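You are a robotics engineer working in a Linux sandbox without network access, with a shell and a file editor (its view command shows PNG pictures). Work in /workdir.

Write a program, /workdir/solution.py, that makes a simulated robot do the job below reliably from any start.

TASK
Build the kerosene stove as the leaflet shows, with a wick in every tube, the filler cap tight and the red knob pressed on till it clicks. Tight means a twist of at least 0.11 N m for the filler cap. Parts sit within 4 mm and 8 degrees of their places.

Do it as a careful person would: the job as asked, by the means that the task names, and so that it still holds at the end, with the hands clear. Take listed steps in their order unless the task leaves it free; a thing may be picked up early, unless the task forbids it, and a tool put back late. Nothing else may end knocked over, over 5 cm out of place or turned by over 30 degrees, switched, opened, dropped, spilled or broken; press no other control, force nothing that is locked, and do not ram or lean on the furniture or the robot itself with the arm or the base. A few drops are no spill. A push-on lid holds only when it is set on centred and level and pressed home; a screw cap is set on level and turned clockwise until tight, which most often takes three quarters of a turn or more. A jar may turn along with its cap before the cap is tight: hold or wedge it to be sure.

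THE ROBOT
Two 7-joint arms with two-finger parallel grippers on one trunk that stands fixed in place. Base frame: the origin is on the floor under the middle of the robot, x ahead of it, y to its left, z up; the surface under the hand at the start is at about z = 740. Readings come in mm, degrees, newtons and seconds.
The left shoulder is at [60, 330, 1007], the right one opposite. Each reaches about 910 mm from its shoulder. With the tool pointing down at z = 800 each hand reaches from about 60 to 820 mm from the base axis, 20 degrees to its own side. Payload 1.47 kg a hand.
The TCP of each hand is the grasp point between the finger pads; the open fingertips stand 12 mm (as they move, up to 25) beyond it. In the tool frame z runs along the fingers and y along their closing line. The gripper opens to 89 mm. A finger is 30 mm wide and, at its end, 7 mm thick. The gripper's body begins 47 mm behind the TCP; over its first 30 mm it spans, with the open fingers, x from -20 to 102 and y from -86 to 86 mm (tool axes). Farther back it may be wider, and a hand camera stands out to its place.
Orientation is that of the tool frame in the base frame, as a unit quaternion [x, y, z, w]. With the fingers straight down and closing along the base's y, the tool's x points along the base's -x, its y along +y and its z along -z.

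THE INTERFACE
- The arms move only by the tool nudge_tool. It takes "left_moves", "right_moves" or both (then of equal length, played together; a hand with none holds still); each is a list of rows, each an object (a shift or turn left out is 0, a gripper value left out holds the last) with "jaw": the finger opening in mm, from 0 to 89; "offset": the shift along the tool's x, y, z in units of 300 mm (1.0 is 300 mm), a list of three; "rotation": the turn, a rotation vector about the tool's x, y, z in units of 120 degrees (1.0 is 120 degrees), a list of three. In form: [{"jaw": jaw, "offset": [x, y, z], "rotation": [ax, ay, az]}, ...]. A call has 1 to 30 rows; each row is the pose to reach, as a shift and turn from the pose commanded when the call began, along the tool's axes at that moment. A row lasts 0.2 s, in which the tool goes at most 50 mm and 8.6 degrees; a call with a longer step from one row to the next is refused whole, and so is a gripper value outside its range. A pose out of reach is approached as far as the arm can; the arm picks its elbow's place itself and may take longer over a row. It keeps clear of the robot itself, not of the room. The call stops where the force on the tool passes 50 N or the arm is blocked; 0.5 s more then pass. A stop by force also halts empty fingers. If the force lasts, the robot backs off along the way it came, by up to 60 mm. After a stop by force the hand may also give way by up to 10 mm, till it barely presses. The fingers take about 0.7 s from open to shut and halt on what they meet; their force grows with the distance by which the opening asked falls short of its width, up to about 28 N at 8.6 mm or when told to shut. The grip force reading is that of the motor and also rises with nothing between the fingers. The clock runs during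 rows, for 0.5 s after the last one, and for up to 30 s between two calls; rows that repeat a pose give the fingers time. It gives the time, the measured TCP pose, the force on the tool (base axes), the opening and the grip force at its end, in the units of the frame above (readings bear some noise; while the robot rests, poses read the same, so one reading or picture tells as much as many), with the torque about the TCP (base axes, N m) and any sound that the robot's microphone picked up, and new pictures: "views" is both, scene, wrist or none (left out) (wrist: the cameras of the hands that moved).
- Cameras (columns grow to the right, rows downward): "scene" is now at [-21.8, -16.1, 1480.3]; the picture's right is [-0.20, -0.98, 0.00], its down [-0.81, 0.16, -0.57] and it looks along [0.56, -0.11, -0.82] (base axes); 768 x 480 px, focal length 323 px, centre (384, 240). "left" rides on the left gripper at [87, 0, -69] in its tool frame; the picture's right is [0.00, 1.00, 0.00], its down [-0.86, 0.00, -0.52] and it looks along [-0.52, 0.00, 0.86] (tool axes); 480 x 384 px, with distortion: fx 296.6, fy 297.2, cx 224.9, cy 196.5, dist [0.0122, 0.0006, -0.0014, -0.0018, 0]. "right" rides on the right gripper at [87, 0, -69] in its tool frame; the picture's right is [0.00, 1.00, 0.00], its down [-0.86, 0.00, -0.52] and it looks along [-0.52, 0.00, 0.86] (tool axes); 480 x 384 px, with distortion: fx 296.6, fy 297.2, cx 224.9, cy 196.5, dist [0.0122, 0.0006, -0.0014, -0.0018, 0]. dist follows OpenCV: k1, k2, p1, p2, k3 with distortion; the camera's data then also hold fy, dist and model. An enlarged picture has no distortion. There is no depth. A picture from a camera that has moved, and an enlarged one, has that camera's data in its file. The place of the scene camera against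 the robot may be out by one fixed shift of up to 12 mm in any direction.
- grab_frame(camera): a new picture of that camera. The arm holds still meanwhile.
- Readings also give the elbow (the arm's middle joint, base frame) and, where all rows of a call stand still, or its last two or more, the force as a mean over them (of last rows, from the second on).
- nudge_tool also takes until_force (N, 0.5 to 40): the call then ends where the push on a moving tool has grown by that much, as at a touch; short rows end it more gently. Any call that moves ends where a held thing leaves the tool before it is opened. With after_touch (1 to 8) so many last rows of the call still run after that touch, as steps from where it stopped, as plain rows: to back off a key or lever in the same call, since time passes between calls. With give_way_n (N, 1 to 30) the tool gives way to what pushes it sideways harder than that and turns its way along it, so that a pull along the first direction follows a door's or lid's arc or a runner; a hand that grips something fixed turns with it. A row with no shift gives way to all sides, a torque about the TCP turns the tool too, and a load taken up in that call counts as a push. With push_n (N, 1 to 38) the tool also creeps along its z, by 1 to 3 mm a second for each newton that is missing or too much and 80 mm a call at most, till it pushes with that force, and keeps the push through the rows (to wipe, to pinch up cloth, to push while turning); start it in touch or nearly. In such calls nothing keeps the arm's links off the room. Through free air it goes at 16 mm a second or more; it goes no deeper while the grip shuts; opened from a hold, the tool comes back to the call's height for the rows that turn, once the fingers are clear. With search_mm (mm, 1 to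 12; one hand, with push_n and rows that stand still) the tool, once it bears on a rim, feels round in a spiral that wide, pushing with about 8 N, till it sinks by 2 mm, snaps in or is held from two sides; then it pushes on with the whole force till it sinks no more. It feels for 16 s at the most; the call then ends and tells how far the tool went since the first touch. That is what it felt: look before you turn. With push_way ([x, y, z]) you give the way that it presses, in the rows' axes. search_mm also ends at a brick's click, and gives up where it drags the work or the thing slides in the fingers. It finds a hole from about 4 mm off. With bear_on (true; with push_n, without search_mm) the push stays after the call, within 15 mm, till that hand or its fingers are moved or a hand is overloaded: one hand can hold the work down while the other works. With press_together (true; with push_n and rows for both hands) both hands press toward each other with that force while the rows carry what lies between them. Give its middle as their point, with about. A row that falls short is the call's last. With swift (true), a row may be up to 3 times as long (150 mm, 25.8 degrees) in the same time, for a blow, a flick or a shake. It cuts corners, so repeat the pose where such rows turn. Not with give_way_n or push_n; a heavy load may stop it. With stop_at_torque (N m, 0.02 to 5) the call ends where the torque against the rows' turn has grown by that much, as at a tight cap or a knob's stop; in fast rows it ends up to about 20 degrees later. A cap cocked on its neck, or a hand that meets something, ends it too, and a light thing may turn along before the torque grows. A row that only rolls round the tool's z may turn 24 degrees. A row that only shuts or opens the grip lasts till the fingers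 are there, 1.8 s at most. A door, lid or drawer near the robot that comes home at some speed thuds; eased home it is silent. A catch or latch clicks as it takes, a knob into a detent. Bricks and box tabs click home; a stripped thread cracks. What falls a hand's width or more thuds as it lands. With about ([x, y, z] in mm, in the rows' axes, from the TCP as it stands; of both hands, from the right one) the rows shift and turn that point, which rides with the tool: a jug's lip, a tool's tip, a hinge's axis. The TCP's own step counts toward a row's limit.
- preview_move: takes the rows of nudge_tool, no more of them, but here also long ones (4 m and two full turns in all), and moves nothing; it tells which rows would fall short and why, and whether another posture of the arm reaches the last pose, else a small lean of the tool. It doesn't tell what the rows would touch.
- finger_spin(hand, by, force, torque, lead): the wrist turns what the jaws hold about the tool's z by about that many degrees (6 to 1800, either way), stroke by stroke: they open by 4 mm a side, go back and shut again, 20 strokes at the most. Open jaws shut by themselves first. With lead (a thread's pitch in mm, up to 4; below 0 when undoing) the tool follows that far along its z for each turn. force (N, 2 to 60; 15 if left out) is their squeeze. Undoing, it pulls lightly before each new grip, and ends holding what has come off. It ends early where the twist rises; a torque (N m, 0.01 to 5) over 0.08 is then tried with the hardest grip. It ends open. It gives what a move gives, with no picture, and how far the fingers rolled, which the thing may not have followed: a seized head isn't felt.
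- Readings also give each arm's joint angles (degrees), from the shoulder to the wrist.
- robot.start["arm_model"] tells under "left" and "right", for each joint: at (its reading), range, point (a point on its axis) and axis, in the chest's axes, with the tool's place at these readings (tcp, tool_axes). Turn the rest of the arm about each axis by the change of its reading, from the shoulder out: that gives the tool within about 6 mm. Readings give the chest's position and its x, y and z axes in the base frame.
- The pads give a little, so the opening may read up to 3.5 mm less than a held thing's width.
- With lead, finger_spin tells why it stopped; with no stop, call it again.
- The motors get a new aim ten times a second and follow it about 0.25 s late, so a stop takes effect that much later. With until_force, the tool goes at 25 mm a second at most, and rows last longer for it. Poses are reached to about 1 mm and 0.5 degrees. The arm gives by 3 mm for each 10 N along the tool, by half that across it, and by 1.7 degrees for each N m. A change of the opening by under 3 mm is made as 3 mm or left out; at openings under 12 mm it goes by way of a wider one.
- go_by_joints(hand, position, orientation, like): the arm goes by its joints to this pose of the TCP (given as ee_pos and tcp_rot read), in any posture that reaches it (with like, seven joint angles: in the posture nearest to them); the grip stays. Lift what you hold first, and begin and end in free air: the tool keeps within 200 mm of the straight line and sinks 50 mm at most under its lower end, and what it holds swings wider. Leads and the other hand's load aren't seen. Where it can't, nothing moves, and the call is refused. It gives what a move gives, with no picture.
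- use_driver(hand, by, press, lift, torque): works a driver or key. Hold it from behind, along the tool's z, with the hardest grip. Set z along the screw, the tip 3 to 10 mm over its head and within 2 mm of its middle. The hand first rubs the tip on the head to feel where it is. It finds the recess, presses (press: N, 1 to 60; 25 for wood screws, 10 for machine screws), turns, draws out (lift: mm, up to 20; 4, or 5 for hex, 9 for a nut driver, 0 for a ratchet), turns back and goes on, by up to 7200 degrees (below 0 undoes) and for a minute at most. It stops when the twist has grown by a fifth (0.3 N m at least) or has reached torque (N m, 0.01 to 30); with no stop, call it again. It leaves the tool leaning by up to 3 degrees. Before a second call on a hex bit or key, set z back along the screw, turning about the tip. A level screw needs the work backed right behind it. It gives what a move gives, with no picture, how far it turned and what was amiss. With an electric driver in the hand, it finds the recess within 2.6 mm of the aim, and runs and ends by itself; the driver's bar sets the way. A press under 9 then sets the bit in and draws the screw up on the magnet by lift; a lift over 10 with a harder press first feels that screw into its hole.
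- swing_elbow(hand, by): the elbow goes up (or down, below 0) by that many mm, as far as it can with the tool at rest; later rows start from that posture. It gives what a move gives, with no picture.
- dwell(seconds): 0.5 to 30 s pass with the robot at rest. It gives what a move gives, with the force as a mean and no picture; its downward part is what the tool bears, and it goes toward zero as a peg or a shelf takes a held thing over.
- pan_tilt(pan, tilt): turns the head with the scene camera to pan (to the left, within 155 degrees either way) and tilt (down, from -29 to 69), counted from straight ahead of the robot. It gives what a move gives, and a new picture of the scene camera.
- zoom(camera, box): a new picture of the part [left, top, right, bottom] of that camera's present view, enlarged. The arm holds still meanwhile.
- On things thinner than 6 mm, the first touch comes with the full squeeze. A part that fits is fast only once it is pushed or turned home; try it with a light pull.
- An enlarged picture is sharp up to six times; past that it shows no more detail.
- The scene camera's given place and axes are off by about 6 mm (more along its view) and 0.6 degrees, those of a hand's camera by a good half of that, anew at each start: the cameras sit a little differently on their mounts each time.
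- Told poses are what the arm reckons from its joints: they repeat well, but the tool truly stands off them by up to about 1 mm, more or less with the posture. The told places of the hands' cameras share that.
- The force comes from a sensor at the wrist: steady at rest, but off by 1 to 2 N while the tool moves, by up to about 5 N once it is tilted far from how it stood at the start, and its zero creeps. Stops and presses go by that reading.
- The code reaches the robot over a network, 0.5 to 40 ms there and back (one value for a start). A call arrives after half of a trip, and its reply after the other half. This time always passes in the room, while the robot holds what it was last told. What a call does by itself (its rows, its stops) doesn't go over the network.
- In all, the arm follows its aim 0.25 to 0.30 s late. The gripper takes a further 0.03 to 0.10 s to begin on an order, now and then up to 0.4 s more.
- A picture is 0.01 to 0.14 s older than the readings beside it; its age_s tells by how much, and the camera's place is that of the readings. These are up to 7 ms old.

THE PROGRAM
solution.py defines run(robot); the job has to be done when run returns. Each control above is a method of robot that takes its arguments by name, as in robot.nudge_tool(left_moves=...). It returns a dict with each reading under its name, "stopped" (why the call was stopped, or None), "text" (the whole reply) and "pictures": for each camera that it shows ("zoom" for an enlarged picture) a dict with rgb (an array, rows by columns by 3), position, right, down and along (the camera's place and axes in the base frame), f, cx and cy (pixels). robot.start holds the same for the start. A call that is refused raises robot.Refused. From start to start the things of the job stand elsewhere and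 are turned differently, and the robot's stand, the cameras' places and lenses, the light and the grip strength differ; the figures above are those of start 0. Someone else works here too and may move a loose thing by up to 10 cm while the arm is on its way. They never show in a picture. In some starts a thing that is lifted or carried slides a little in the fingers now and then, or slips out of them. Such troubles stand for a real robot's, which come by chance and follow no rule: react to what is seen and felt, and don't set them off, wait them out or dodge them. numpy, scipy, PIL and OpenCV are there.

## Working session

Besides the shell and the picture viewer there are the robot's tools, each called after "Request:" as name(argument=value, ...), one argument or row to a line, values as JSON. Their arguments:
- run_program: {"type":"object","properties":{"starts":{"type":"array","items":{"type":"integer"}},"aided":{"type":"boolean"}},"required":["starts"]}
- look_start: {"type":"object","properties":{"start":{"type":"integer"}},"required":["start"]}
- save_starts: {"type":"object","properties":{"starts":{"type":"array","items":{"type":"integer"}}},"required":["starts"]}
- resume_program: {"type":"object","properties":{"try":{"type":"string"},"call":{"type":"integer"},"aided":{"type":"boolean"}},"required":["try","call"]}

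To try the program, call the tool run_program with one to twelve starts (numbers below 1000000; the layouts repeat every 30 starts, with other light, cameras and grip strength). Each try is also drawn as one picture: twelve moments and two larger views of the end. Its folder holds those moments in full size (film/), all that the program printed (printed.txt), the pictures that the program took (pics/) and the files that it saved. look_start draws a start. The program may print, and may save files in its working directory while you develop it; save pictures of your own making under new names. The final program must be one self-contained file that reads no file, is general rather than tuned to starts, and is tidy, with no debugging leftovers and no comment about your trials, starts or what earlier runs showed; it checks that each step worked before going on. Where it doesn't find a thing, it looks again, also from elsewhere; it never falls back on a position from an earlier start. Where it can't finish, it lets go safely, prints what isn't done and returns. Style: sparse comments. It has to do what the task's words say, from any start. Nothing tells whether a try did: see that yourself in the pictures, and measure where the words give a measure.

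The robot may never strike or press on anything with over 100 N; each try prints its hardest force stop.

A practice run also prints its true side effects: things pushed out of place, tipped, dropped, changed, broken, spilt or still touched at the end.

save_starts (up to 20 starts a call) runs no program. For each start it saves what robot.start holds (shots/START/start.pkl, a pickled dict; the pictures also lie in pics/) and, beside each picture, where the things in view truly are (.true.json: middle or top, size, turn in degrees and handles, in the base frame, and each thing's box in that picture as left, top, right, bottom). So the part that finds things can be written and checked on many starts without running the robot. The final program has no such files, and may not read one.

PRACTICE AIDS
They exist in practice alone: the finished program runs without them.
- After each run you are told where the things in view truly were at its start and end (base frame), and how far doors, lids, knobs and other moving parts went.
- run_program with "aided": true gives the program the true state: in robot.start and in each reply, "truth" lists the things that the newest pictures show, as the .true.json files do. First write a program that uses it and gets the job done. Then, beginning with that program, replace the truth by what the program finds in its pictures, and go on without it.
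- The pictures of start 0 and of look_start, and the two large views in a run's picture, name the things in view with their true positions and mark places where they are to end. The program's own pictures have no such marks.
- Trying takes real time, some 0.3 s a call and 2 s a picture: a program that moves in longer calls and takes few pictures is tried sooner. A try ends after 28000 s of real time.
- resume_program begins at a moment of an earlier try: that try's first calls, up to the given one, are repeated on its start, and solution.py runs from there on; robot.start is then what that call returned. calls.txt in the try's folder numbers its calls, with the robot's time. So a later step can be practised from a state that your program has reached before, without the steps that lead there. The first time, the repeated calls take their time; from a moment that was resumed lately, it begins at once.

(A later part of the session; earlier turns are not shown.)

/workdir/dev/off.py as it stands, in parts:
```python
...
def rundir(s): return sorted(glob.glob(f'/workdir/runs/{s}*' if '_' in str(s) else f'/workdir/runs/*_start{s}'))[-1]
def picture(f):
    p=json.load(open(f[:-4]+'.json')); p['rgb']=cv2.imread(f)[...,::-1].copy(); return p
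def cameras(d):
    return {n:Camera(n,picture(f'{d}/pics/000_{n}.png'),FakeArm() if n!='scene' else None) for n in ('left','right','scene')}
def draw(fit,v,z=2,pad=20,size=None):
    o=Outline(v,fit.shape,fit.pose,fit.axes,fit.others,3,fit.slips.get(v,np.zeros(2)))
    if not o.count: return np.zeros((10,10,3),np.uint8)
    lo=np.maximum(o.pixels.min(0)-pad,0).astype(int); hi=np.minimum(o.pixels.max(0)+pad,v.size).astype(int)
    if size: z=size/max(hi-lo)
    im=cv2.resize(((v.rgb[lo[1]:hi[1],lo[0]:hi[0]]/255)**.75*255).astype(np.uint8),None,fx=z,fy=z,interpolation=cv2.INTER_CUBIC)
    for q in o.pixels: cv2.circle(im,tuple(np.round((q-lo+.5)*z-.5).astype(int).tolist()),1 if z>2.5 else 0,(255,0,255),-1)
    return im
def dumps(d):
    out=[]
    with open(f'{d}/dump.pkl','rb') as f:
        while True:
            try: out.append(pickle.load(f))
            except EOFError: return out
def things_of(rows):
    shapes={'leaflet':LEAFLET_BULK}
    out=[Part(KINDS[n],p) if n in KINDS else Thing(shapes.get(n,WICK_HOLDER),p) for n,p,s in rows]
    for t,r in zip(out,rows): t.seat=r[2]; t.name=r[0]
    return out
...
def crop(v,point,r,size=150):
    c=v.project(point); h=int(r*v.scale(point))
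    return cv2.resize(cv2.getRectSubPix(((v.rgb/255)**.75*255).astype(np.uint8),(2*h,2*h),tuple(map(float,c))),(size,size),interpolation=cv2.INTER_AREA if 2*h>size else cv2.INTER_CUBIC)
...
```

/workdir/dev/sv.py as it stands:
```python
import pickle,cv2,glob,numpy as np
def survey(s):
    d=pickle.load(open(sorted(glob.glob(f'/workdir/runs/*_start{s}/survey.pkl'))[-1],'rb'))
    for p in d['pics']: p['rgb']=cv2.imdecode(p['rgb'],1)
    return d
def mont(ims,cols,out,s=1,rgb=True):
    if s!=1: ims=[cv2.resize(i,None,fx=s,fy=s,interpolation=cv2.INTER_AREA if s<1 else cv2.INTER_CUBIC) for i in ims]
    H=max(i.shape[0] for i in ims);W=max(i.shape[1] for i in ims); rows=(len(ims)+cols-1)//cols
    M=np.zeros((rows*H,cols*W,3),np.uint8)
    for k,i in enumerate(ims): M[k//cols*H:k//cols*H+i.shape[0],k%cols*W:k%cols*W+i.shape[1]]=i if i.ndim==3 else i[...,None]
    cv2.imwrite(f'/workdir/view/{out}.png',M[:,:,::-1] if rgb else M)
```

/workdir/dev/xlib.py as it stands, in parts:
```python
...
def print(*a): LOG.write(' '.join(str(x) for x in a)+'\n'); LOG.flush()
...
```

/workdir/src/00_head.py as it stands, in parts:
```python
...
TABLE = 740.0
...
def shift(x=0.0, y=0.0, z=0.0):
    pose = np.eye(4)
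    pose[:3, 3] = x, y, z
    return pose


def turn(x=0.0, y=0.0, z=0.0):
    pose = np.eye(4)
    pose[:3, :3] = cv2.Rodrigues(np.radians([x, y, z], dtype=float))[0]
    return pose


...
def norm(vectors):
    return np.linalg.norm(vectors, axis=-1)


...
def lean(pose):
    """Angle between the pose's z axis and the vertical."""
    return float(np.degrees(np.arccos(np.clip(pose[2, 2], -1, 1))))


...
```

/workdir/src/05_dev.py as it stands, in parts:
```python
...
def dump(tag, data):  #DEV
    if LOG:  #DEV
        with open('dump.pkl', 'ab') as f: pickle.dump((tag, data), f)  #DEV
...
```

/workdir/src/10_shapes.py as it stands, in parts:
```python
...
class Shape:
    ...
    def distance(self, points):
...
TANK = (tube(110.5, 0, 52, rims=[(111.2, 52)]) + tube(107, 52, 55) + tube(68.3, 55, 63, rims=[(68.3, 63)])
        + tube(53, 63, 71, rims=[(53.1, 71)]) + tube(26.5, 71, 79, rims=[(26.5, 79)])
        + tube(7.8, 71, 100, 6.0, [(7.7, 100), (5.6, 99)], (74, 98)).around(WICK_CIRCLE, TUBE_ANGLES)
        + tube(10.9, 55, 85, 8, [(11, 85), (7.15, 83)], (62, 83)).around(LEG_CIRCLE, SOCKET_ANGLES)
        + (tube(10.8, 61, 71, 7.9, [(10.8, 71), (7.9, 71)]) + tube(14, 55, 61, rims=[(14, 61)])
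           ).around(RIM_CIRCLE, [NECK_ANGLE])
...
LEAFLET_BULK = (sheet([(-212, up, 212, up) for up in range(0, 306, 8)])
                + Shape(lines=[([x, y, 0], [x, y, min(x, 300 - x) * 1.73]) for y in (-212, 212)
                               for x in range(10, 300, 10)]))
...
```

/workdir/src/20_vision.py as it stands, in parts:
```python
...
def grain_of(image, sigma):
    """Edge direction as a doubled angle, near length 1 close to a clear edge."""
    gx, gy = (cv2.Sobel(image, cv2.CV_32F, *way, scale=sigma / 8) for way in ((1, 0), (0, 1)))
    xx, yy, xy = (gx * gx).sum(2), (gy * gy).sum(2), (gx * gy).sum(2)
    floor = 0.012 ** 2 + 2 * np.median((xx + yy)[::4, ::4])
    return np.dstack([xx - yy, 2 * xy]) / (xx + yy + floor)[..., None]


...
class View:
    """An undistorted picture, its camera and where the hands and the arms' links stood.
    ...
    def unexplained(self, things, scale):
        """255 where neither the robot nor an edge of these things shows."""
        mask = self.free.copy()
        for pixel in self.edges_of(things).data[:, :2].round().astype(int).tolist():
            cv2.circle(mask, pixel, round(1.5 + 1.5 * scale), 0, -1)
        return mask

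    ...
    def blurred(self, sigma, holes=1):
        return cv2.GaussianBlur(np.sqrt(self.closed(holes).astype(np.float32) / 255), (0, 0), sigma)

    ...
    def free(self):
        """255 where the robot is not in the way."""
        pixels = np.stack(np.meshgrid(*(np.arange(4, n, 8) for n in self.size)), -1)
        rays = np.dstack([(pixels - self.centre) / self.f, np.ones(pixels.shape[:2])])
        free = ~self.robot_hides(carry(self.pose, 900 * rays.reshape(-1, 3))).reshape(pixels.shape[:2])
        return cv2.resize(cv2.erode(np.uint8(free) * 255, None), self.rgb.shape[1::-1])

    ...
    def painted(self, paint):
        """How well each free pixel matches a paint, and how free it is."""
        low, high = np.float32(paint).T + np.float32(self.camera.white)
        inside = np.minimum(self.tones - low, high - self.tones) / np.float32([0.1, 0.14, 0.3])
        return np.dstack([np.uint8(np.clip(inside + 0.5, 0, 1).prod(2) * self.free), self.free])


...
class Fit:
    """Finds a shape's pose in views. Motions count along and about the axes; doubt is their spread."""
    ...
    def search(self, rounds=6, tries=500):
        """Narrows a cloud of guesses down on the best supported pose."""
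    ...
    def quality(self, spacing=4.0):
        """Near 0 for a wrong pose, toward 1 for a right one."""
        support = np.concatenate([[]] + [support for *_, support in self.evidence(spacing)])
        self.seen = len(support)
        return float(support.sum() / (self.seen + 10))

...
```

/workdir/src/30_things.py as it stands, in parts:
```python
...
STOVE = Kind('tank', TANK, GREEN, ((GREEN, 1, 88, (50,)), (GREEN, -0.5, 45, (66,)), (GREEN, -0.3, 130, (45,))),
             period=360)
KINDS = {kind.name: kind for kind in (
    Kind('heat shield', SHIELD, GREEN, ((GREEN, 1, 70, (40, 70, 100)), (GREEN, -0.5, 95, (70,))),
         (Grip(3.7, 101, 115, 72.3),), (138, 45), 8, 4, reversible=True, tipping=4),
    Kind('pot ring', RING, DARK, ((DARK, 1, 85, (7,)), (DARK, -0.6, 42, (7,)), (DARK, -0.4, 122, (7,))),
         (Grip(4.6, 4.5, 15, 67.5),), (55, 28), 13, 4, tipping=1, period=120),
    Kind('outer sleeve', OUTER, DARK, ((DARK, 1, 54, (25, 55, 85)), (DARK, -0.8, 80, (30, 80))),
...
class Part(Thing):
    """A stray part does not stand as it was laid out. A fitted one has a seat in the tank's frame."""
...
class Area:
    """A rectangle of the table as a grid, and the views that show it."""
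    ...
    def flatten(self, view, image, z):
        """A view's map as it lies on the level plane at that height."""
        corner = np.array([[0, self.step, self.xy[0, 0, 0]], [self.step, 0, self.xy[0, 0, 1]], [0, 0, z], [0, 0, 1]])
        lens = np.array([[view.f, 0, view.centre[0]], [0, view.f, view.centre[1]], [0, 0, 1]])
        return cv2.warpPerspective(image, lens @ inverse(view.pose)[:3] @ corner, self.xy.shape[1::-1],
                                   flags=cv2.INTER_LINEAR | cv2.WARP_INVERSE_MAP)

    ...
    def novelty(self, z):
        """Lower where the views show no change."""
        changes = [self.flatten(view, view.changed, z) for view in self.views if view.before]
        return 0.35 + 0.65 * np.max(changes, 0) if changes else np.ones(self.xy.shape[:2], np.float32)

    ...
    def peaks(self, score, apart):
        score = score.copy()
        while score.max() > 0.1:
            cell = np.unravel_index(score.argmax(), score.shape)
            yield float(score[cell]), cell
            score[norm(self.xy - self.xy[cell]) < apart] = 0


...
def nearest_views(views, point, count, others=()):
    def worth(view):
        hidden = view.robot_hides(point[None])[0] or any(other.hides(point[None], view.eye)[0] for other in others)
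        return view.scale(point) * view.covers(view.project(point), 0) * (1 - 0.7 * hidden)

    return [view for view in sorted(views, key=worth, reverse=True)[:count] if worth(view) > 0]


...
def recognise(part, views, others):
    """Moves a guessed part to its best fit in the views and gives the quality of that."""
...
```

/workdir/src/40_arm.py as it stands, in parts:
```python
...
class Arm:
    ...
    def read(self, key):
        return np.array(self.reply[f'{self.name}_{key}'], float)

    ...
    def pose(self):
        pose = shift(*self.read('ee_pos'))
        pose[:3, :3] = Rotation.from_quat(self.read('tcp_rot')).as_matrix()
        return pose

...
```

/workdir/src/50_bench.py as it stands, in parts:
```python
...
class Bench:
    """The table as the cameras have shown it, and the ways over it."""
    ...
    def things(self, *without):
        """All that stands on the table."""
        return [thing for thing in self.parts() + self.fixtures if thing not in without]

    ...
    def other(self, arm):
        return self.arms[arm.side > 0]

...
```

Request:
resume_program(
  try="047_start256",
  call=1081,
)

```text
start 256: the program ran to its end; ended at 3450 s after 951 calls; force stops 0; side effects: none; picture: runs/049_start256/film.png
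truly, at the start (base frame, mm): stove tank middle [615.0, -90.0, 790.0], turned -90.0 degrees; wick middle [428.0, 283.0, 776.0], turned -84.0 degrees; wick middle [432.0, 243.0, 776.0], turned -84.0 degrees; wick middle [436.0, 203.0, 776.0], turned -84.0 degrees; wick middle [440.0, 163.0, 776.0], turned -84.0 degrees; wick middle [443.0, 124.0, 776.0], turned -84.0 degrees; wick middle [470.0, 287.0, 776.0], turned -84.0 degrees; wick middle [473.0, 247.0, 776.0], turned -84.0 degrees; wick middle [477.0, 207.0, 776.0], turned -84.0 degrees; wick middle [481.0, 168.0, 776.0], turned -84.0 degrees; wick middle [485.0, 128.0, 776.0], turned -84.0 degrees; inner sleeve middle [710.0, -290.0, 791.0], turned -90.0 degrees; outer sleeve middle [458.0, -449.0, 799.0], turned 57.0 degrees; heat shield middle [715.0, -474.0, 806.0], turned -145.0 degrees; flame spreader middle [613.0, -290.0, 762.0], turned -90.0 degrees; stove leg middle [450.0, -280.0, 818.0], turned -90.0 degrees
truly, at the end (base frame, mm): stove tank middle [616.0, -90.0, 790.0], turned -90.0 degrees; wick middle [580.0, -65.0, 838.0], turned -114.0 degrees; wick middle [603.0, -49.0, 838.0], turned -104.0 degrees; wick middle [630.0, -49.0, 838.0], turned -104.0 degrees; wick middle [473.0, 110.0, 776.0], turned -92.0 degrees; wick middle [653.0, -116.0, 838.0], turned -112.0 degrees; wick middle [581.0, -116.0, 838.0], turned -134.0 degrees; wick middle [603.0, -132.0, 838.0], turned -119.0 degrees; wick middle [630.0, -132.0, 838.0], turned -115.0 degrees; wick middle [652.0, -65.0, 838.0], turned -108.0 degrees; wick middle [661.0, -90.0, 838.0], turned -109.0 degrees; inner sleeve middle [710.0, -290.0, 791.0], turned -90.0 degrees; outer sleeve middle [458.0, -449.0, 799.0], turned 57.0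 degrees; heat shield middle [715.0, -474.0, 806.0], turned -145.0 degrees; flame spreader middle [613.0, -290.0, 762.0], turned -90.0 degrees; stove leg middle [450.0, -280.0, 818.0], turned -90.0 degrees
Trying again: no wick is to be seen.
Trying again: no wick is to be seen.
Stopping: the wick is nowhere to be seen.
Not done: 1 x wick.
```

```bash
cd /workdir; grep -n "^wick\|examined\|noted\|====" runs/049_start256/log.txt | cut -c1-260 | head -50
```

```text
5:==== None go 0 t 1795 cpu 0
57:noted bench mem ['VmHWM:\t  274072 kB\n']
69:wick [(0.57, 0.03), (0.56, 0.01), (0.55, 0.02), (0.54, 0.05), (0.52, 0.03), (0.52, 0.04), (0.52, 0.05), (0.51, 0.05), (0.51, 0.01), (0.5, 0.03), (0.5, 0.01), (0.5, -0.01), (0.5, -0.01), (0.5, 0.01), (0.5, -0.01), (0.5, 0.02), (0.5, 0.01), (0.49, 0.05), (0.4
100:   examined filler cap q 0.26 [431.45 286.99 749.2 ]
130:   examined filler cap q 0.25 [473.96 291.17 750.27]
156:   examined filler cap q 0.27 [445.88 164.77 749.52]
157:wick [(0.49, 0.32), (0.48, 0.17), (0.47, 0.36), (0.46, 0.37), (0.45, 0.3), (0.44, 0.36), (0.42, 0.34), (0.41, 0.16), (0.41, 0.14), (0.41, 0.34), (0.4, 0.23), (0.4, 0.26), (0.4, 0.25), (0.4, 0.21), (0.4, 0.37), (0.39, 0.35), (0.38, 0.28), (0.38, 0.43), (0.3
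172:   examined wick q 0.19 [498.43 114.94 748.95]
190:   examined wick q 0.20 [723.72  65.96 748.03]
206:   examined wick q 0.20 [832.31 289.86 771.48]
225:   examined wick q 0.13 [487.17 -87.71 797.44]
240:   examined wick q 0.09 [804.69 567.56 769.63]
255:   examined wick q 0.18 [419.29  73.14 748.18]
256:wick [(0.48, 0.15), (0.45, 0.3), (0.42, 0.3), (0.41, 0.18), (0.41, 0.13), (0.41, 0.27), (0.4, 0.23), (0.4, 0.3), (0.4, 0.24), (0.4, 0.26), (0.4, 0.34), (0.39, 0.32), (0.38, 0.27), (0.32, 0.7), (0.32, 0.26), (0.31, 0.02), (0.29, 0.26), (0.29, 0.13), (0.29, 
273:   examined wick q 0.66 [630.31 -48.61 839.53]
275:wick [(0.48, 0.23), (0.45, 0.27), (0.42, 0.31), (0.41, 0.2), (0.41, 0.14), (0.41, 0.25), (0.4, 0.25), (0.4, 0.3), (0.4, 0.25), (0.4, 0.27), (0.4, 0.33), (0.39, 0.28), (0.38, 0.27), (0.32, 0.26), (0.31, 0.2), (0.29, 0.27), (0.29, 0.12), (0.29, 0.23), (0.28,
293:   examined red knob q 0.70 [522.61 -90.65 817.05]
314:   examined filler cap q 0.81 [ 664.18 -171.4   812.93]
331:noted bench mem ['VmHWM:\t  331784 kB\n']
332:wick [(0.87, 0.01), (0.86, 0.01), (0.83, 0.08), (0.83, 0.02), (0.83, 0.0), (0.83, -0.02), (0.82, 0.03), (0.82, 0.03), (0.82, 0.06), (0.82, -0.0), (0.82, 0.04), (0.82, 0.04), (0.82, 0.04), (0.82, -0.01), (0.81, 0.02)]
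333:wick [(0.21, 0.0), (0.21, 0.39), (0.2, 0.32), (0.19, 0.65), (0.19, 0.64), (0.19, 0.0), (0.19, 0.18), (0.18, 0.4), (0.18, 0.51), (0.18, 0.43), (0.17, 0.66), (0.17, 0.09), (0.17, 0.35), (0.17, 0.42), (0.17, 0.26)]
347:   examined wick q 0.27 [ 370.49 -124.33  739.73]
348:wick [(0.21, 0.0), (0.21, 0.44), (0.2, 0.3), (0.19, 0.64), (0.19, 0.0), (0.19, 0.19), (0.18, 0.34), (0.18, 0.52), (0.18, 0.43), (0.17, 0.66), (0.17, 0.15), (0.17, 0.37), (0.17, 0.43), (0.17, 0.3), (0.17, 0.6)]
362:   examined wick q 0.24 [356.65 265.91 764.69]
363:wick [(0.21, 0.0), (0.21, 0.42), (0.2, 0.3), (0.19, 0.64), (0.19, 0.0), (0.19, 0.21), (0.18, 0.34), (0.18, 0.41), (0.18, 0.44), (0.17, 0.14), (0.17, 0.37), (0.17, 0.43), (0.17, 0.29), (0.17, 0.69), (0.16, 0.63)]
378:   examined wick q 0.25 [ 352.25 -252.68  772.5 ]
419:noted bench mem ['VmHWM:\t  396164 kB\n']
420:wick [(0.58, 0.06), (0.57, 0.06), (0.57, 0.06), (0.55, 0.02), (0.54, 0.04), (0.54, 0.01), (0.53, 0.05), (0.53, 0.0), (0.53, 0.0), (0.53, 0.01), (0.53, 0.01), (0.53, 0.04), (0.52, 0.0), (0.52, 0.06), (0.52, 0.03)]
421:wick [(0.18, 0.17), (0.17, 0.27), (0.17, 0.36), (0.17, 0.37), (0.17, 0.32), (0.16, -0.01), (0.16, -0.03), (0.16, 0.32), (0.15, 0.45), (0.15, 0.29), (0.15, 0.35), (0.15, 0.26), (0.15, 0.2), (0.15, 0.28), (0.15, 0.12)]
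473:noted bench mem ['VmHWM:\t  403748 kB\n']
474:wick [(0.63, 0.06), (0.62, 0.04), (0.62, 0.03), (0.62, 0.05), (0.61, -0.0), (0.61, 0.03), (0.6, 0.03), (0.59, 0.06), (0.59, -0.03), (0.59, 0.09), (0.58, 0.08), (0.58, 0.04), (0.58, 0.09), (0.57, 0.0), (0.56, 0.01)]
475:wick [(0.19, 0.19), (0.18, 0.4), (0.18, 0.11), (0.18, 0.27), (0.18, 0.32), (0.17, 0.49), (0.17, 0.23), (0.16, 0.53), (0.16, 0.26), (0.16, 0.37), (0.15, 0.21), (0.15, 0.21), (0.15, 0.27), (0.15, 0.48), (0.15, 0.29)]
489:   examined wick q 0.31 [370.66 175.23 740.03]
490:wick [(0.19, 0.19), (0.18, 0.41), (0.18, 0.11), (0.18, 0.28), (0.17, 0.5), (0.17, 0.34), (0.16, 0.26), (0.16, 0.37), (0.15, 0.23), (0.15, 0.22), (0.15, 0.27), (0.15, 0.49), (0.15, 0.29), (0.15, 0.35), (0.15, 0.31)]
505:   examined wick q 0.23 [851.8  306.7  753.91]
506:wick [(0.19, 0.18), (0.18, 0.4), (0.18, 0.12), (0.18, 0.29), (0.17, 0.31), (0.16, 0.26), (0.16, 0.37), (0.15, 0.21), (0.15, 0.22), (0.15, 0.27), (0.15, 0.5), (0.15, 0.28), (0.15, 0.3), (0.15, 0.31), (0.15, 0.28)]
520:   examined wick q 0.17 [352.21 179.69 772.85]
521:==== wick go 0 t 2614 cpu 177
523:==== wick go 1 t 2614 cpu 177
569:noted bench mem ['VmHWM:\t  425356 kB\n']
570:wick [(0.57, 0.04), (0.56, 0.01), (0.54, 0.01), (0.54, 0.04), (0.53, 0.05), (0.53, 0.02), (0.52, 0.05), (0.51, 0.02), (0.51, -0.02), (0.51, 0.02), (0.5, 0.03), (0.5, 0.01), (0.5, 0.02), (0.5, 0.01), (0.5, -0.02)]
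571:wick [(0.18, 0.32), (0.17, 0.41), (0.17, 0.31), (0.17, 0.06), (0.16, 0.13), (0.16, 0.21), (0.16, 0.31), (0.16, 0.45), (0.16, 0.22), (0.16, 0.33), (0.16, 0.31), (0.15, 0.29), (0.15, 0.44), (0.15, 0.16), (0.15, 0.29)]
585:   examined wick q 0.25 [838.37 285.85 761.36]
586:wick [(0.18, 0.33), (0.17, 0.33), (0.17, 0.27), (0.17, 0.15), (0.16, 0.14), (0.16, 0.28), (0.16, 0.29), (0.16, 0.31), (0.16, 0.28), (0.15, 0.4), (0.15, 0.41), (0.15, 0.2), (0.15, 0.31), (0.15, 0.43), (0.14, 0.2)]
601:   examined wick q 0.20 [830.75 273.88 772.42]
602:wick [(0.18, 0.33), (0.17, 0.34), (0.17, 0.32), (0.17, 0.15), (0.16, 0.24), (0.16, 0.27), (0.16, 0.29), (0.16, 0.28), (0.16, 0.28), (0.15, 0.32), (0.15, 0.43), (0.15, 0.2), (0.15, 0.31), (0.14, 0.19), (0.14, 0.37)]
618:   examined wick q 0.18 [708.27  64.95 749.4 ]
660:noted bench mem ['VmHWM:\t  425356 kB\n']
661:wick [(0.59, 0.07), (0.58, 0.07), (0.58, 0.06), (0.55, 0.02), (0.55, 0.02), (0.54, 0.0), (0.54, 0.04), (0.54, 0.02), (0.54, 0.02), (0.54, 0.04), (0.53, 0.02), (0.53, 0.04), (0.53, 0.07), (0.52, 0.01), (0.52, 0.02)]
662:wick [(0.17, 0.22), (0.17, 0.37), (0.17, 0.36), (0.16, 0.29), (0.16, 0.29), (0.16, 0.26), (0.15, 0.26), (0.15, 0.36), (0.15, 0.42), (0.15, 0.18), (0.15, 0.3), (0.15, 0.27), (0.15, 0.27), (0.14, 0.02), (0.14, 0.25)]
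```

```bash
cd /workdir; cat > dev/t70.py <<'E'
exec(open('/workdir/dev/off.py').read())
import re
np.set_printoptions(precision=1,suppress=True)
def log(*a): pass
MANUAL={'049_start256':('wick',[473,110,776]),'046_start123':('heat shield',[492,-249,823]),'046_start127':('outer sleeve',[434,-106,839])}
def cases():
    """(run, note index, kind, true middle) for the first note after each mishap"""
    out=[]
    for d in sorted(glob.glob('/workdir/runs/0[34]*_start*')):
        if not os.path.exists(d+'/dump.pkl'): continue
        L=open(d+'/log.txt').read().split('\n'); idx=-1; first=None; step=None
        for l in L:
            if l.startswith('===='): step=l[5:].split(' go')[0]; first=None
            if l.startswith('noted bench'):
                idx+=1
                if first is None: first=idx
            m=re.match(r'\s+examined (.*) q ([\d.]+) \[(.*)\]',l)
            if m and step not in (None,'None') and m[1]==step and float(m[2])>0.5 and first is not None:
                out.append((os.path.basename(d),first,m[1],[float(x) for x in m[3].split()],idx-first)); first=None; step=None
    return out
if __name__=='__main__':
    C=cases(); print(len(C))
    for c in C: print(c[0],c[1],c[2],np.round(c[3]),c[4],end=' | ')
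E
python3 dev/t70.py; for s in 125 126; do grep -n "====\|####\|noted" runs/046_start$s/log.txt | tail -12 | cut -c1-110; done
```

```text
86
030_start157 1 pot ring [526. 348. 762.] 0 | 030_start157 2 pot ring [531. 351. 762.] 0 | 030_start158 1 flame spreader [ 494. -188.  761.] 0 | 030_start162 1 pot ring [658. 353. 762.] 0 | 030_start164 1 flame spreader [ 353. -195.  761.] 0 | 030_start168 2 flame spreader [ 357. -212.  761.] 0 | 031_start165 4 wick [239. 355. 754.] 0 | 031_start178 1 heat shield [ 561. -319.  806.] 0 | 032_start187 1 inner sleeve [ 554. -149.  792.] 0 | 032_start188 1 wick [403. 177. 751.] 0 | 033_start184 1 wick [480.  96. 766.] 0 | 034_start165 1 wick [264. 435. 754.] 0 | 034_start165 6 wick [238. 352. 754.] 0 | 034_start165 7 wick [279. 395. 754.] 0 | 034_start165 15 wick [282. 395. 754.] 1 | 034_start165 22 wick [296. 397. 754.] 1 | 034_start165 24 wick [242. 316. 754.] 0 | 034_start165 25 wick [294. 355. 754.] 0 | 034_start170 1 wick [287. 440. 754.] 0 | 034_start170 3 wick [286. 440. 754.] 0 | 034_start170 4 wick [286. 440. 754.] 0 | 034_start170 5 wick [286. 440. 754.] 0 | 034_start170 6 wick [286. 440. 754.] 0 | 034_start170 7 wick [287. 440. 754.] 0 | 034_start170 8 wick [287. 440. 754.] 0 | 034_start170 9 wick [287. 440. 754.] 0 | 034_start188 4 wick [369. 411. 754.] 2 | 034_start188 8 wick [373. 414. 754.] 0 | 034_start188 9 wick [367. 372. 754.] 0 | 034_start188 11 wick [358. 340. 754.] 0 | 034_start188 13 wick [319. 329. 754.] 0 | 036_start165 1 wick [265. 434. 754.] 0 | 036_start165 4 wick [314. 432. 754.] 0 | 036_start165 5 wick [240. 433. 754.] 2 | 036_start165 8 wick [226. 392. 751.] 0 | 036_start165 9 wick [283. 398. 754.] 0 | 036_start165 12 wick [319. 397. 754.] 0 | 036_start165 13 wick [318. 397. 754.] 0 | 036_start165 14 wick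 [318. 397. 754.] 0 | 036_start165 15 wick [319. 397. 754.] 0 | 036_start165 16 wick [318. 397. 754.] 0 | 036_start165 17 wick [318. 397. 754.] 0 | 036_start165 18 wick [318. 397. 754.] 0 | 036_start170 1 wick [284. 434. 764.] 0 | 036_start170 2 wick [240. 367. 754.] 0 | 036_start170 4 wick [241. 367. 754.] 0 | 036_start170 5 wick [241. 367. 754.] 0 | 036_start170 6 wick [242. 367. 754.] 0 | 036_start170 7 wick [242. 366. 754.] 0 | 036_start170 8 wick [241. 367. 754.] 0 | 036_start170 9 wick [241. 367. 754.] 0 | 036_start170 10 wick [241. 367. 754.] 0 | 037_start191 1 red knob [515.  32. 751.] 0 | 037_start196 1 red knob [800.  41. 751.] 0 | 037_start199 1 pot ring [579. 279. 762.] 0 | 038_start204 1 wick [429.  71. 775.] 0 | 038_start209 1 pot ring [538. 280. 762.] 0 | 038_start209 2 pot ring [538. 279. 762.] 0 | 038_start209 3 pot ring [509. 226. 762.] 0 | 041_start202 1 inner sleeve [795. -86. 783.] 0 | 041_start217 1 inner sleeve [ 541. -177.  792.] 0 | 041_start219 2 red knob [723. 142. 754.] 0 | 041_start219 3 red knob [723. 142. 754.] 0 | 041_start219 4 heat shield [534. 104. 802.] 0 | 042_start219 1 wick [656. 156. 766.] 1 | 042_start219 3 heat shield [530. -70. 797.] 0 | 042_start221 1 pot ring [651. 369. 762.] 0 | 042_start225 1 heat shield [ 474. -219.  806.] 0 | 044_start239 1 red knob [378. -21. 751.] 0 | 044_start239 2 leg [ 459. -140.  808.] 1 | 044_start246 1 red knob [325.  75. 751.] 0 | 044_start246 2 red knob [285.  63. 751.] 0 | 045_start239 1 wick [424. 130. 754.] 0 | 045_start239 2 wick [ 325. -127.  766.] 0 | 046_start120 1 pot ring [444.  -4. 945.] 0 | 046_start123 1 wick [380. 181. 775.] 0 | 046_start123 2 inner sleeve [707. -26. 771.] 0 | 046_start123 3 flame spreader [ 502. -153.  761.] 0 | 046_start124 1 filler cap [361. -88. 748.] 0 | 046_start124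 2 wick [421. 214. 775.] 0 | 046_start124 3 inner sleeve [ 612. -308.  780.] 0 | 046_start124 4 flame spreader [ 563. -238.  761.] 0 | 046_start124 5 pot ring [595. 341. 762.] 0 | 046_start125 1 inner sleeve [677. -52. 771.] 0 | 046_start126 1 inner sleeve [ 537. -165.  775.] 0 | 046_start127 1 wick [374. 257. 775.] 1 | 846:==== leg go 0 t 1036 cpu 159
878:==== leg go 0 t 1071 cpu 164
911:==== pot ring go 0 t 1108 cpu 169
932:#### dropped pot ring [527.4  -27.   974.82] tank [521.27 -51.43]
934:==== pot ring go 1 t 1132 cpu 170
971:noted bench mem ['VmHWM:\t  391304 kB\n']
1012:noted bench mem ['VmHWM:\t  428296 kB\n']
1058:noted bench mem ['VmHWM:\t  432256 kB\n']
1062:==== pot ring go 2 t 1335 cpu 217
1092:noted bench mem ['VmHWM:\t  432332 kB\n']
1136:noted bench mem ['VmHWM:\t  452628 kB\n']
1184:noted bench mem ['VmHWM:\t  452264 kB\n']
826:==== leg go 0 t 964 cpu 146
858:==== leg go 0 t 996 cpu 149
891:==== pot ring go 0 t 1031 cpu 153
913:#### dropped pot ring [472.19 -12.01 974.49] tank [473.02 -36.26]
915:==== pot ring go 1 t 1064 cpu 155
954:noted bench mem ['VmHWM:\t  400196 kB\n']
999:noted bench mem ['VmHWM:\t  429892 kB\n']
1048:noted bench mem ['VmHWM:\t  429892 kB\n']
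1052:==== pot ring go 2 t 1267 cpu 200
1083:noted bench mem ['VmHWM:\t  429872 kB\n']
1133:noted bench mem ['VmHWM:\t  442860 kB\n']
1180:noted bench mem ['VmHWM:\t  442860 kB\n']
```

```bash
cd /workdir; cat > dev/t71.py <<'E'
exec(open('/workdir/dev/t70.py').read().split("if __name__")[0])
import itertools as it
HARD=[('049_start256',1,'wick',[473,110,776]),('049_start256',2,'wick',[473,110,776]),('049_start256',4,'wick',[473,110,776]),
('046_start123',-3,'heat shield',[492,-249,823]),('046_start123',-2,'heat shield',[492,-249,823]),('046_start127',-3,'outer sleeve',[434,-106,839]),('046_start127',-2,'outer sleeve',[434,-106,839])]
def scene(run,idx):
    d=rundir(run); D=dumps(d); ns=[n for t,n in D if t=='bench']; n=ns[idx]
    files=sorted(glob.glob(f'{d}/pics/*_zoom.png'),key=lambda f:int(os.path.basename(f).split('_')[0])); meta={m[0]:m for t,m in D if t=='view'}
    files=files[len(files)-len(meta):]
    cams=cameras(d)
    for k,c in cams.items(): c.error,c.white=n['cameras'][k]
    def view(i,f=None):
        v=View(picture(f or files[i-1]),cams[meta[i][1]],*meta[i][2:4]); v.number=i; return v
    b=Bench.__new__(Bench); b.cameras=cams; b.arms=[]; b.boards=n['boards']; b.tank=Part(STOVE,n['tank'])
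    b.loose,b.fitted,b.fixtures=(things_of(n[g]) for g in ('loose','fitted','fixtures'))
    for t in b.fixtures:
        if t.shape is LEAFLET_BULK: t.__class__=Leaflet
    vs=[view(i) for i in n['views']]
    old=sorted(glob.glob('/workdir/runs/047_start256/pics/*_zoom.png'),key=lambda f:int(os.path.basename(f).split('_')[0])) if run.startswith('049') else [None]*6
    for v,i,f in zip(vs[:6],ns[0]['views'],old): v.before=view(i,f)
    return b,vs
def pick():
    C=[c[:4] for c in cases()]; out=[]
    for c in C:
        if c[2]=='wick' and c[0][:3] in('034','036') and (c[1]>1 and c[1]%5): continue
        if c[2] in('pot ring','flame spreader') and c[0][:3]!='046': continue
        out.append(c)
    return out
if __name__=='__main__':
    ims=[]
    for run,idx,name,p in [HARD[3],HARD[5],('046_start125',-3,'pot ring',None),('046_start126',-3,'pot ring',None)]:
        b,vs=scene(run,idx); p=np.array(p if p else b.tank.middle,float)
        ims.append(np.hstack([crop(v,p,190,280) for v in nearest_views(vs,p,4)]))
    cv2.imwrite('view/a.jpg',np.vstack(ims)[...,::-1]); print(len(pick()))
E
python3 dev/t71.py; tail -5 runs/046_start125/calls.txt
```

```text
45
967 1535.7 s preview_move
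968 1539.3 s nudge_tool
969 1539.3 s zoom
970 1539.3 s preview_move
971 1545.5 s nudge_tool
```

View /workdir/view/a.jpg

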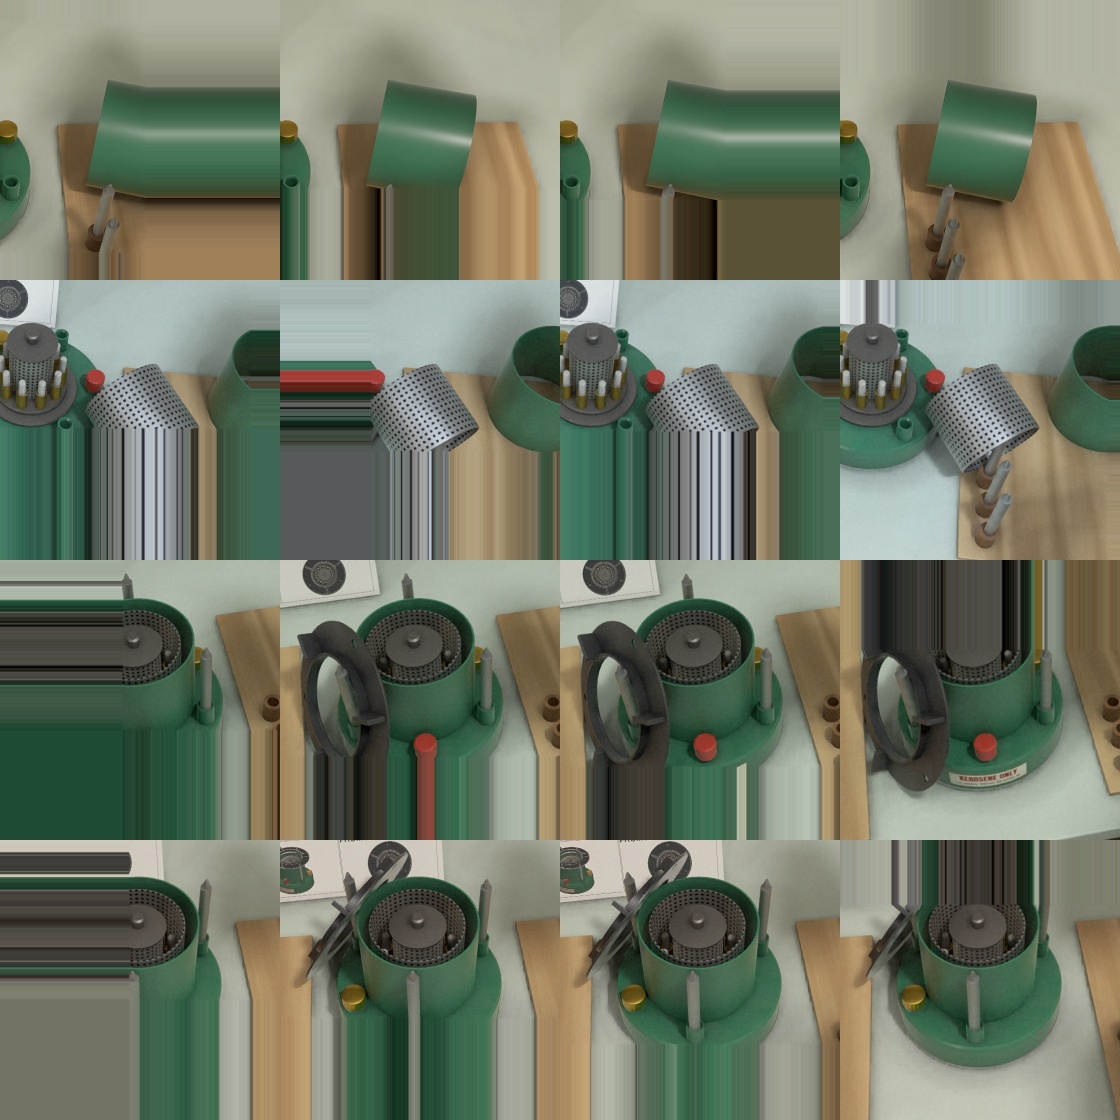

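```bash
cd /workdir; cat > dev/t72.py <<'E'
exec(open('/workdir/dev/t71.py').read().split("if __name__")[0])
def spots(kind, area, known, mode):
    heights = TABLE + np.arange(min(kind.radius, kind.height / 2) + 4, 150 + kind.span, 4 + 0.3 * kind.span)
    total = np.zeros((len(heights),) + area.xy.shape[:2] + (2,), np.float32)
    for view in area.views:
        scale = view.scale(np.r_[area.xy.mean((0, 1)), TABLE])
        edges = norm(grain_of(view.blurred(0.8), 1.0)) * view.unexplained(known, min(scale, 3)) / 255
        paint = view.painted(kind.paint)[..., 0] / 255
        if mode & 1: edges = edges * cv2.dilate(paint, np.ones((5, 5)))
        sig = 0.5 * kind.span * scale
        odd = cv2.GaussianBlur(np.float32(edges), (0, 0), sig)
        if mode & 2: odd = odd * cv2.GaussianBlur(np.float32(paint), (0, 0), sig)
        odd = np.dstack([np.sqrt(odd), odd * 0 + 1]) * np.float32(view.free[..., None] / 255 * min(scale, 1.5))
        for t, z in zip(total, heights): t += area.flatten(view, odd, z)
    score = total[..., 0] / (total[..., 1] + 0.5)
    for s, z in zip(score, heights):
        n = area.novelty(z)
        s *= cv2.GaussianBlur(n, (0, 0), 0.3 * kind.span / area.step)
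        pts = np.c_[area.xy.reshape(-1, 2), np.full(s.size, z)]
        for t in known:
            if t.shape is TANK: s[(t.distance(pts) < 0).reshape(s.shape)] = 0
    return [(l, np.r_[area.xy[c], heights[score[:, c[0], c[1]].argmax()]]) for l, c in it.islice(area.peaks(score.max(0) * 5, 1.3 * kind.span), 40)]
if __name__=='__main__':
  RING=[('046_start125',-2,'pot ring',[521,50,860]),('046_start126',-2,'pot ring',[530,45,860])]
  for run,idx,name,p in (HARD+RING+pick()[::3]):
    b,vs=scene(run,idx); kind=KINDS[name]; x,y=b.tank.pose[:2,3]; r=[]
    area=Area(vs,(x-330,y-680),(x+420,y+680),5); t=time.time()
    for mode in (0,1,2):
        S=spots(kind,area,b.things(),mode)
        k=next((i for i,(l,q) in enumerate(S) if norm(q[:2]-p[:2])<1.3*kind.span),None)
        r.append(f'{k} d{np.round(S[k][1]-p)}' if k is not None else '-')
    print(run,idx,name,len(vs),r,'%.1f'%((time.time()-t)/3),flush=True)
E
python3 dev/t72.py
```

```text
Traceback (most recent call last):
  File "/workdir/dev/t72.py", line 1, in <module>
    exec(open('/workdir/dev/t71.py').read().split("if __name__")[0])
    ~~~~^^^^^^^^^^^^^^^^^^^^^^^^^^^^^^^^^^^^^^^^^^^^^^^^^^^^^^^^^^^^
  File "<string>", line 1
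    exec(open('/workdir/dev/t70.py').read().split("
                                                  ^
SyntaxError: unterminated string literal (detected at line 1)
```

```bash
cd /workdir; sed -i 's/split("if __name__")/split("\\nif __name__")/' dev/t71.py dev/t72.py; python3 dev/t72.py
```

```text
Traceback (most recent call last):
  File "/workdir/dev/t72.py", line 26, in <module>
    b,vs=scene(run,idx); kind=KINDS[name]; x,y=b.tank.pose[:2,3]; r=[]
         ~~~~~^^^^^^^^^
  File "<string>", line 9, in scene
  File "<string>", line 11, in cameras
  File "<string>", line 9, in picture
FileNotFoundError: [Errno 2] No such file or directory: '/workdir/runs/049_start256/pics/000_left.json'
```

```bash
cd /workdir; ls runs/049_start256/pics | sort -n | head -8; cp runs/047_start256/pics/000_{left,right,scene}.* runs/049_start256/pics/; python3 dev/t72.py
```

```text
1144_zoom.json
1144_zoom.png
1145_left.json
1145_left.png
1145_right.json
1145_right.png
1145_scene.json
1145_scene.png
049_start256 1 wick 10 ['2 d[ 4. 10. -3.]', '35 d[-1. -0. -3.]', '-'] 1.3
049_start256 2 wick 24 ['1 d[ 5.  5. -3.]', '29 d[-0. -0. -3.]', '-'] 2.0
049_start256 4 wick 24 ['0 d[ 5.  5. -3.]', '32 d[-0. -0. -3.]', '-'] 2.0
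046_start123 -3 heat shield 10 ['0 d[-73.   6. 109.]', '0 d[ 12. -24.   5.]', '0 d[  7. -19.   5.]'] 1.2
046_start123 -2 heat shield 24 ['0 d[ 42. -59. -22.]', '0 d[-13. -14.  31.]', '0 d[ -3. -19.   5.]'] 2.0
046_start127 -3 outer sleeve 9 ['0 d[11.  1. -2.]', '0 d[16.  1. -2.]', '0 d[ -9.  31. -24.]'] 1.1
046_start127 -2 outer sleeve 24 ['0 d[-14. -14.  19.]', '0 d[ -9. -19.  -2.]', '0 d[ -4.  11. -45.]'] 2.0
046_start125 -2 pot ring 24 ['0 d[-55.   5.   6.]', '0 d[-55.   5.   6.]', '0 d[-80. -15.   6.]'] 2.3
046_start126 -2 pot ring 24 ['0 d[ 122.  -37. -103.]', '0 d[ 77. -32. -67.]', '0 d[ 77. -32. -67.]'] 2.3
031_start165 4 wick 10 ['6 d[-9. -7.  7.]', '3 d[-14.  -7.   7.]', '3 d[-24.  -7.  19.]'] 1.3
032_start188 1 wick 10 ['0 d[-1.  6. -2.]', '0 d[-1.  6. -2.]', '0 d[-1.  1. -2.]'] 1.3
034_start165 15 wick 10 ['2 d[14. -1. -5.]', '20 d[-1. -1. -5.]', '23 d[ 4. -1. -5.]'] 1.3
034_start170 5 wick 10 ['0 d[-11.   1.  -5.]', '1 d[-6.  1. -5.]', '6 d[-6.  1. -5.]'] 1.3
036_start165 15 wick 10 ['1 d[ 7. -3. -5.]', '1 d[ 2. -3.  7.]', '10 d[ 2. -3.  7.]'] 1.3
036_start170 10 wick 10 ['3 d[ 3. -1. -5.]', '3 d[-17.  -1.   7.]', '3 d[-22.  -1.   7.]'] 1.3
038_start204 1 wick 10 ['0 d[ 11.   3. -26.]', '0 d[-9. -2.  9.]', '0 d[ 11.  -2. -26.]'] 1.3
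041_start219 2 red knob 10 ['-', '4 d[-0.  4.  2.]', '0 d[-0.  4.  2.]'] 1.3
042_start219 1 wick 10 ['0 d[  1.  -1. -17.]', '1 d[  1.  -1. -17.]', '1 d[ -4.  -6. -17.]'] 1.2
044_start239 1 red knob 10 ['0 d[12. -3. 12.]', '0 d[-8. -3.  4.]', '0 d[-8. -3.  4.]'] 1.3
044_start246 2 red knob 10 ['14 d[-7. 11.  4.]', '1 d[ 3. 11.  4.]', '1 d[ 3. 11.  4.]'] 1.3
046_start120 1 pot ring 7 ['1 d[-18.  40.  30.]', '0 d[ 112.   65. -115.]', '1 d[-38.  45.  30.]'] 1.1
046_start123 3 flame spreader 9 ['2 d[-37.  20.  10.]', '2 d[-22.  20.  -5.]', '0 d[-27.  20.  10.]'] 1.1
046_start124 3 inner sleeve 9 ['0 d[ 2. 16. 12.]', '0 d[-3. 16. 12.]', '0 d[ 7. 11. -5.]'] 1.1
046_start125 1 inner sleeve 9 ['0 d[28.  2.  4.]', '0 d[13.  2. 21.]', '0 d[23.  2.  4.]'] 1.1
```

```bash
cd /workdir; cat > dev/t73.py <<'E'
exec(open('/workdir/dev/t72.py').read().split("\nif __name__")[0])
def any_way(kind, spot, views, others, wide=0.45, rounds=6, count=4):
    others = [other for other in others if norm(other.pose[:2, 3] - spot[:2]) < 260]
    views = nearest_views(views, spot, 12, others)
    views = [view for i, view in enumerate(views) if all(norm(view.eye - other.eye) > 30 for other in views[:i])][:count]
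    fits = []
    for tip, n in (0, 1), (30, 6), (60, 10), (90, 6), :
        for angle in np.arange(n) * (180 if tip == 90 else 360) / n:
            axes = shift(*spot) @ turn(z=angle) @ turn(y=tip)
            fits.append(Fit(kind.shape, axes @ shift(z=-kind.height / 2), axes, [wide * kind.span] * 3 + [10, 10, 0], views, others).search(rounds))
    fits = sorted(fits, key=lambda f: -f.quality())[:6]
    out = []
    for f in fits:
        p = Part(kind, f.pose, stray=True)
        out.append((recognise(p, views, others), p))
    return sorted(out, key=lambda o: -o[0]), views
if __name__=='__main__':
  RING=[('046_start125',-2,'pot ring',[521,50,860]),('046_start126',-2,'pot ring',[530,45,860]),('046_start125',-3,'pot ring',[521,50,860]),('046_start126',-3,'pot ring',[530,45,860])]
  ims=[]
  for run,idx,name,p in (HARD+RING):
    b,vs=scene(run,idx); kind=KINDS[name]; x,y=b.tank.pose[:2,3]; r=[]
    area=Area(vs,(x-330,y-680),(x+420,y+680),5); t=time.time()
    S=spots(kind,area,b.things(),0)
    k=next((i for i,(l,q) in enumerate(S) if norm(q[:2]-p[:2])<1.3*kind.span),None)
    out,views=any_way(kind,S[k][1],vs,b.things())
    print(run,idx,name,k,[(round(q,2),int(norm(o.middle-p)),int(lean(o.pose))) for q,o in out],'%.1f'%(time.time()-t),flush=True)
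    o=out[0][1]; f=Fit(kind.shape,o.pose,o.axes,[0]*6,views,b.things())
    ims.append(np.hstack([cv2.resize(draw(f,v,size=140),(140,140)) for v in (views*2)[:4]]))
  ims+=[ims[0]*0]*(len(ims)%2)
  cv2.imwrite('view/a.jpg',np.vstack([np.hstack(ims[i:i+2]) for i in range(0,len(ims),2)])[...,::-1])
E
python3 dev/t73.py
```

```text
049_start256 1 wick 2 [(0.7, 1, 0), (0.7, 1, 0), (0.7, 1, 0), (0.41, 14, 32), (0.29, 30, 82), (0.27, 28, 39)] 4.9
049_start256 2 wick 1 [(0.68, 1, 1), (0.67, 1, 0), (0.66, 2, 1), (0.36, 38, 35), (0.21, 33, 71), (0.14, 40, 57)] 6.0
049_start256 4 wick 0 [(0.64, 1, 0), (0.63, 1, 0), (0.62, 1, 0), (0.52, 41, 21), (0.36, 15, 11), (0.35, 15, 34)] 6.2
046_start123 -3 heat shield 0 [(0.58, 201, 88), (0.41, 70, 76), (0.4, 79, 78), (0.39, 123, 20), (0.37, 116, 27), (0.37, 115, 21)] 3.4
046_start123 -2 heat shield 0 [(0.86, 3, 89), (0.86, 3, 89), (0.86, 3, 89), (0.86, 3, 89), (0.26, 36, 28), (0.26, 37, 28)] 7.0
046_start127 -3 outer sleeve 0 [(0.73, 2, 77), (0.73, 2, 77), (0.72, 2, 77), (0.63, 2, 75), (0.29, 21, 50), (0.28, 12, 85)] 5.6
046_start127 -2 outer sleeve 0 [(0.73, 2, 77), (0.73, 2, 77), (0.72, 2, 77), (0.72, 2, 77), (0.29, 43, 46), (0.27, 32, 53)] 8.5
046_start125 -2 pot ring 0 [(0.7, 38, 67), (0.48, 38, 67), (0.23, 48, 89), (0.2, 51, 93), (0.11, 105, 16), (0.0, 102, 57)] 13.0
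046_start126 -2 pot ring 0 [(0.57, 31, 65), (0.29, 193, 92), (0.26, 205, 101), (0.26, 246, 109), (0.24, 183, 97), (0.23, 245, 90)] 10.9
046_start125 -3 pot ring 0 [(0.7, 37, 66), (0.7, 37, 66), (0.39, 87, 88), (0.29, 46, 73), (0.28, 44, 60), (0.23, 55, 51)] 9.3
046_start126 -3 pot ring 0 [(0.67, 27, 64), (0.39, 187, 110), (0.38, 112, 65), (0.31, 110, 63), (0.21, 146, 86), (0.19, 168, 63)] 8.1Traceback (most recent call last):
  File "/workdir/dev/t73.py", line 30, in <module>
    cv2.imwrite('view/a.jpg',np.vstack([np.hstack(ims[i:i+2]) for i in range(0,len(ims),2)])[...,::-1])
                             ~~~~~~~~~^^^^^^^^^^^^^^^^^^^^^^^^^^^^^^^^^^^^^^^^^^^^^^^^^^^^^^
    return _nx.concatenate(arrs, 0, dtype=dtype, casting=casting)
           ~~~~~~~~~~~~~~~^^^^^^^^^^^^^^^^^^^^^^^^^^^^^^^^^^^^^^^
ValueError: all the input array dimensions except for the concatenation axis must match exactly, but along dimension 1, the array at index 0 has size 1120 and the array at index 1 has size 840
```

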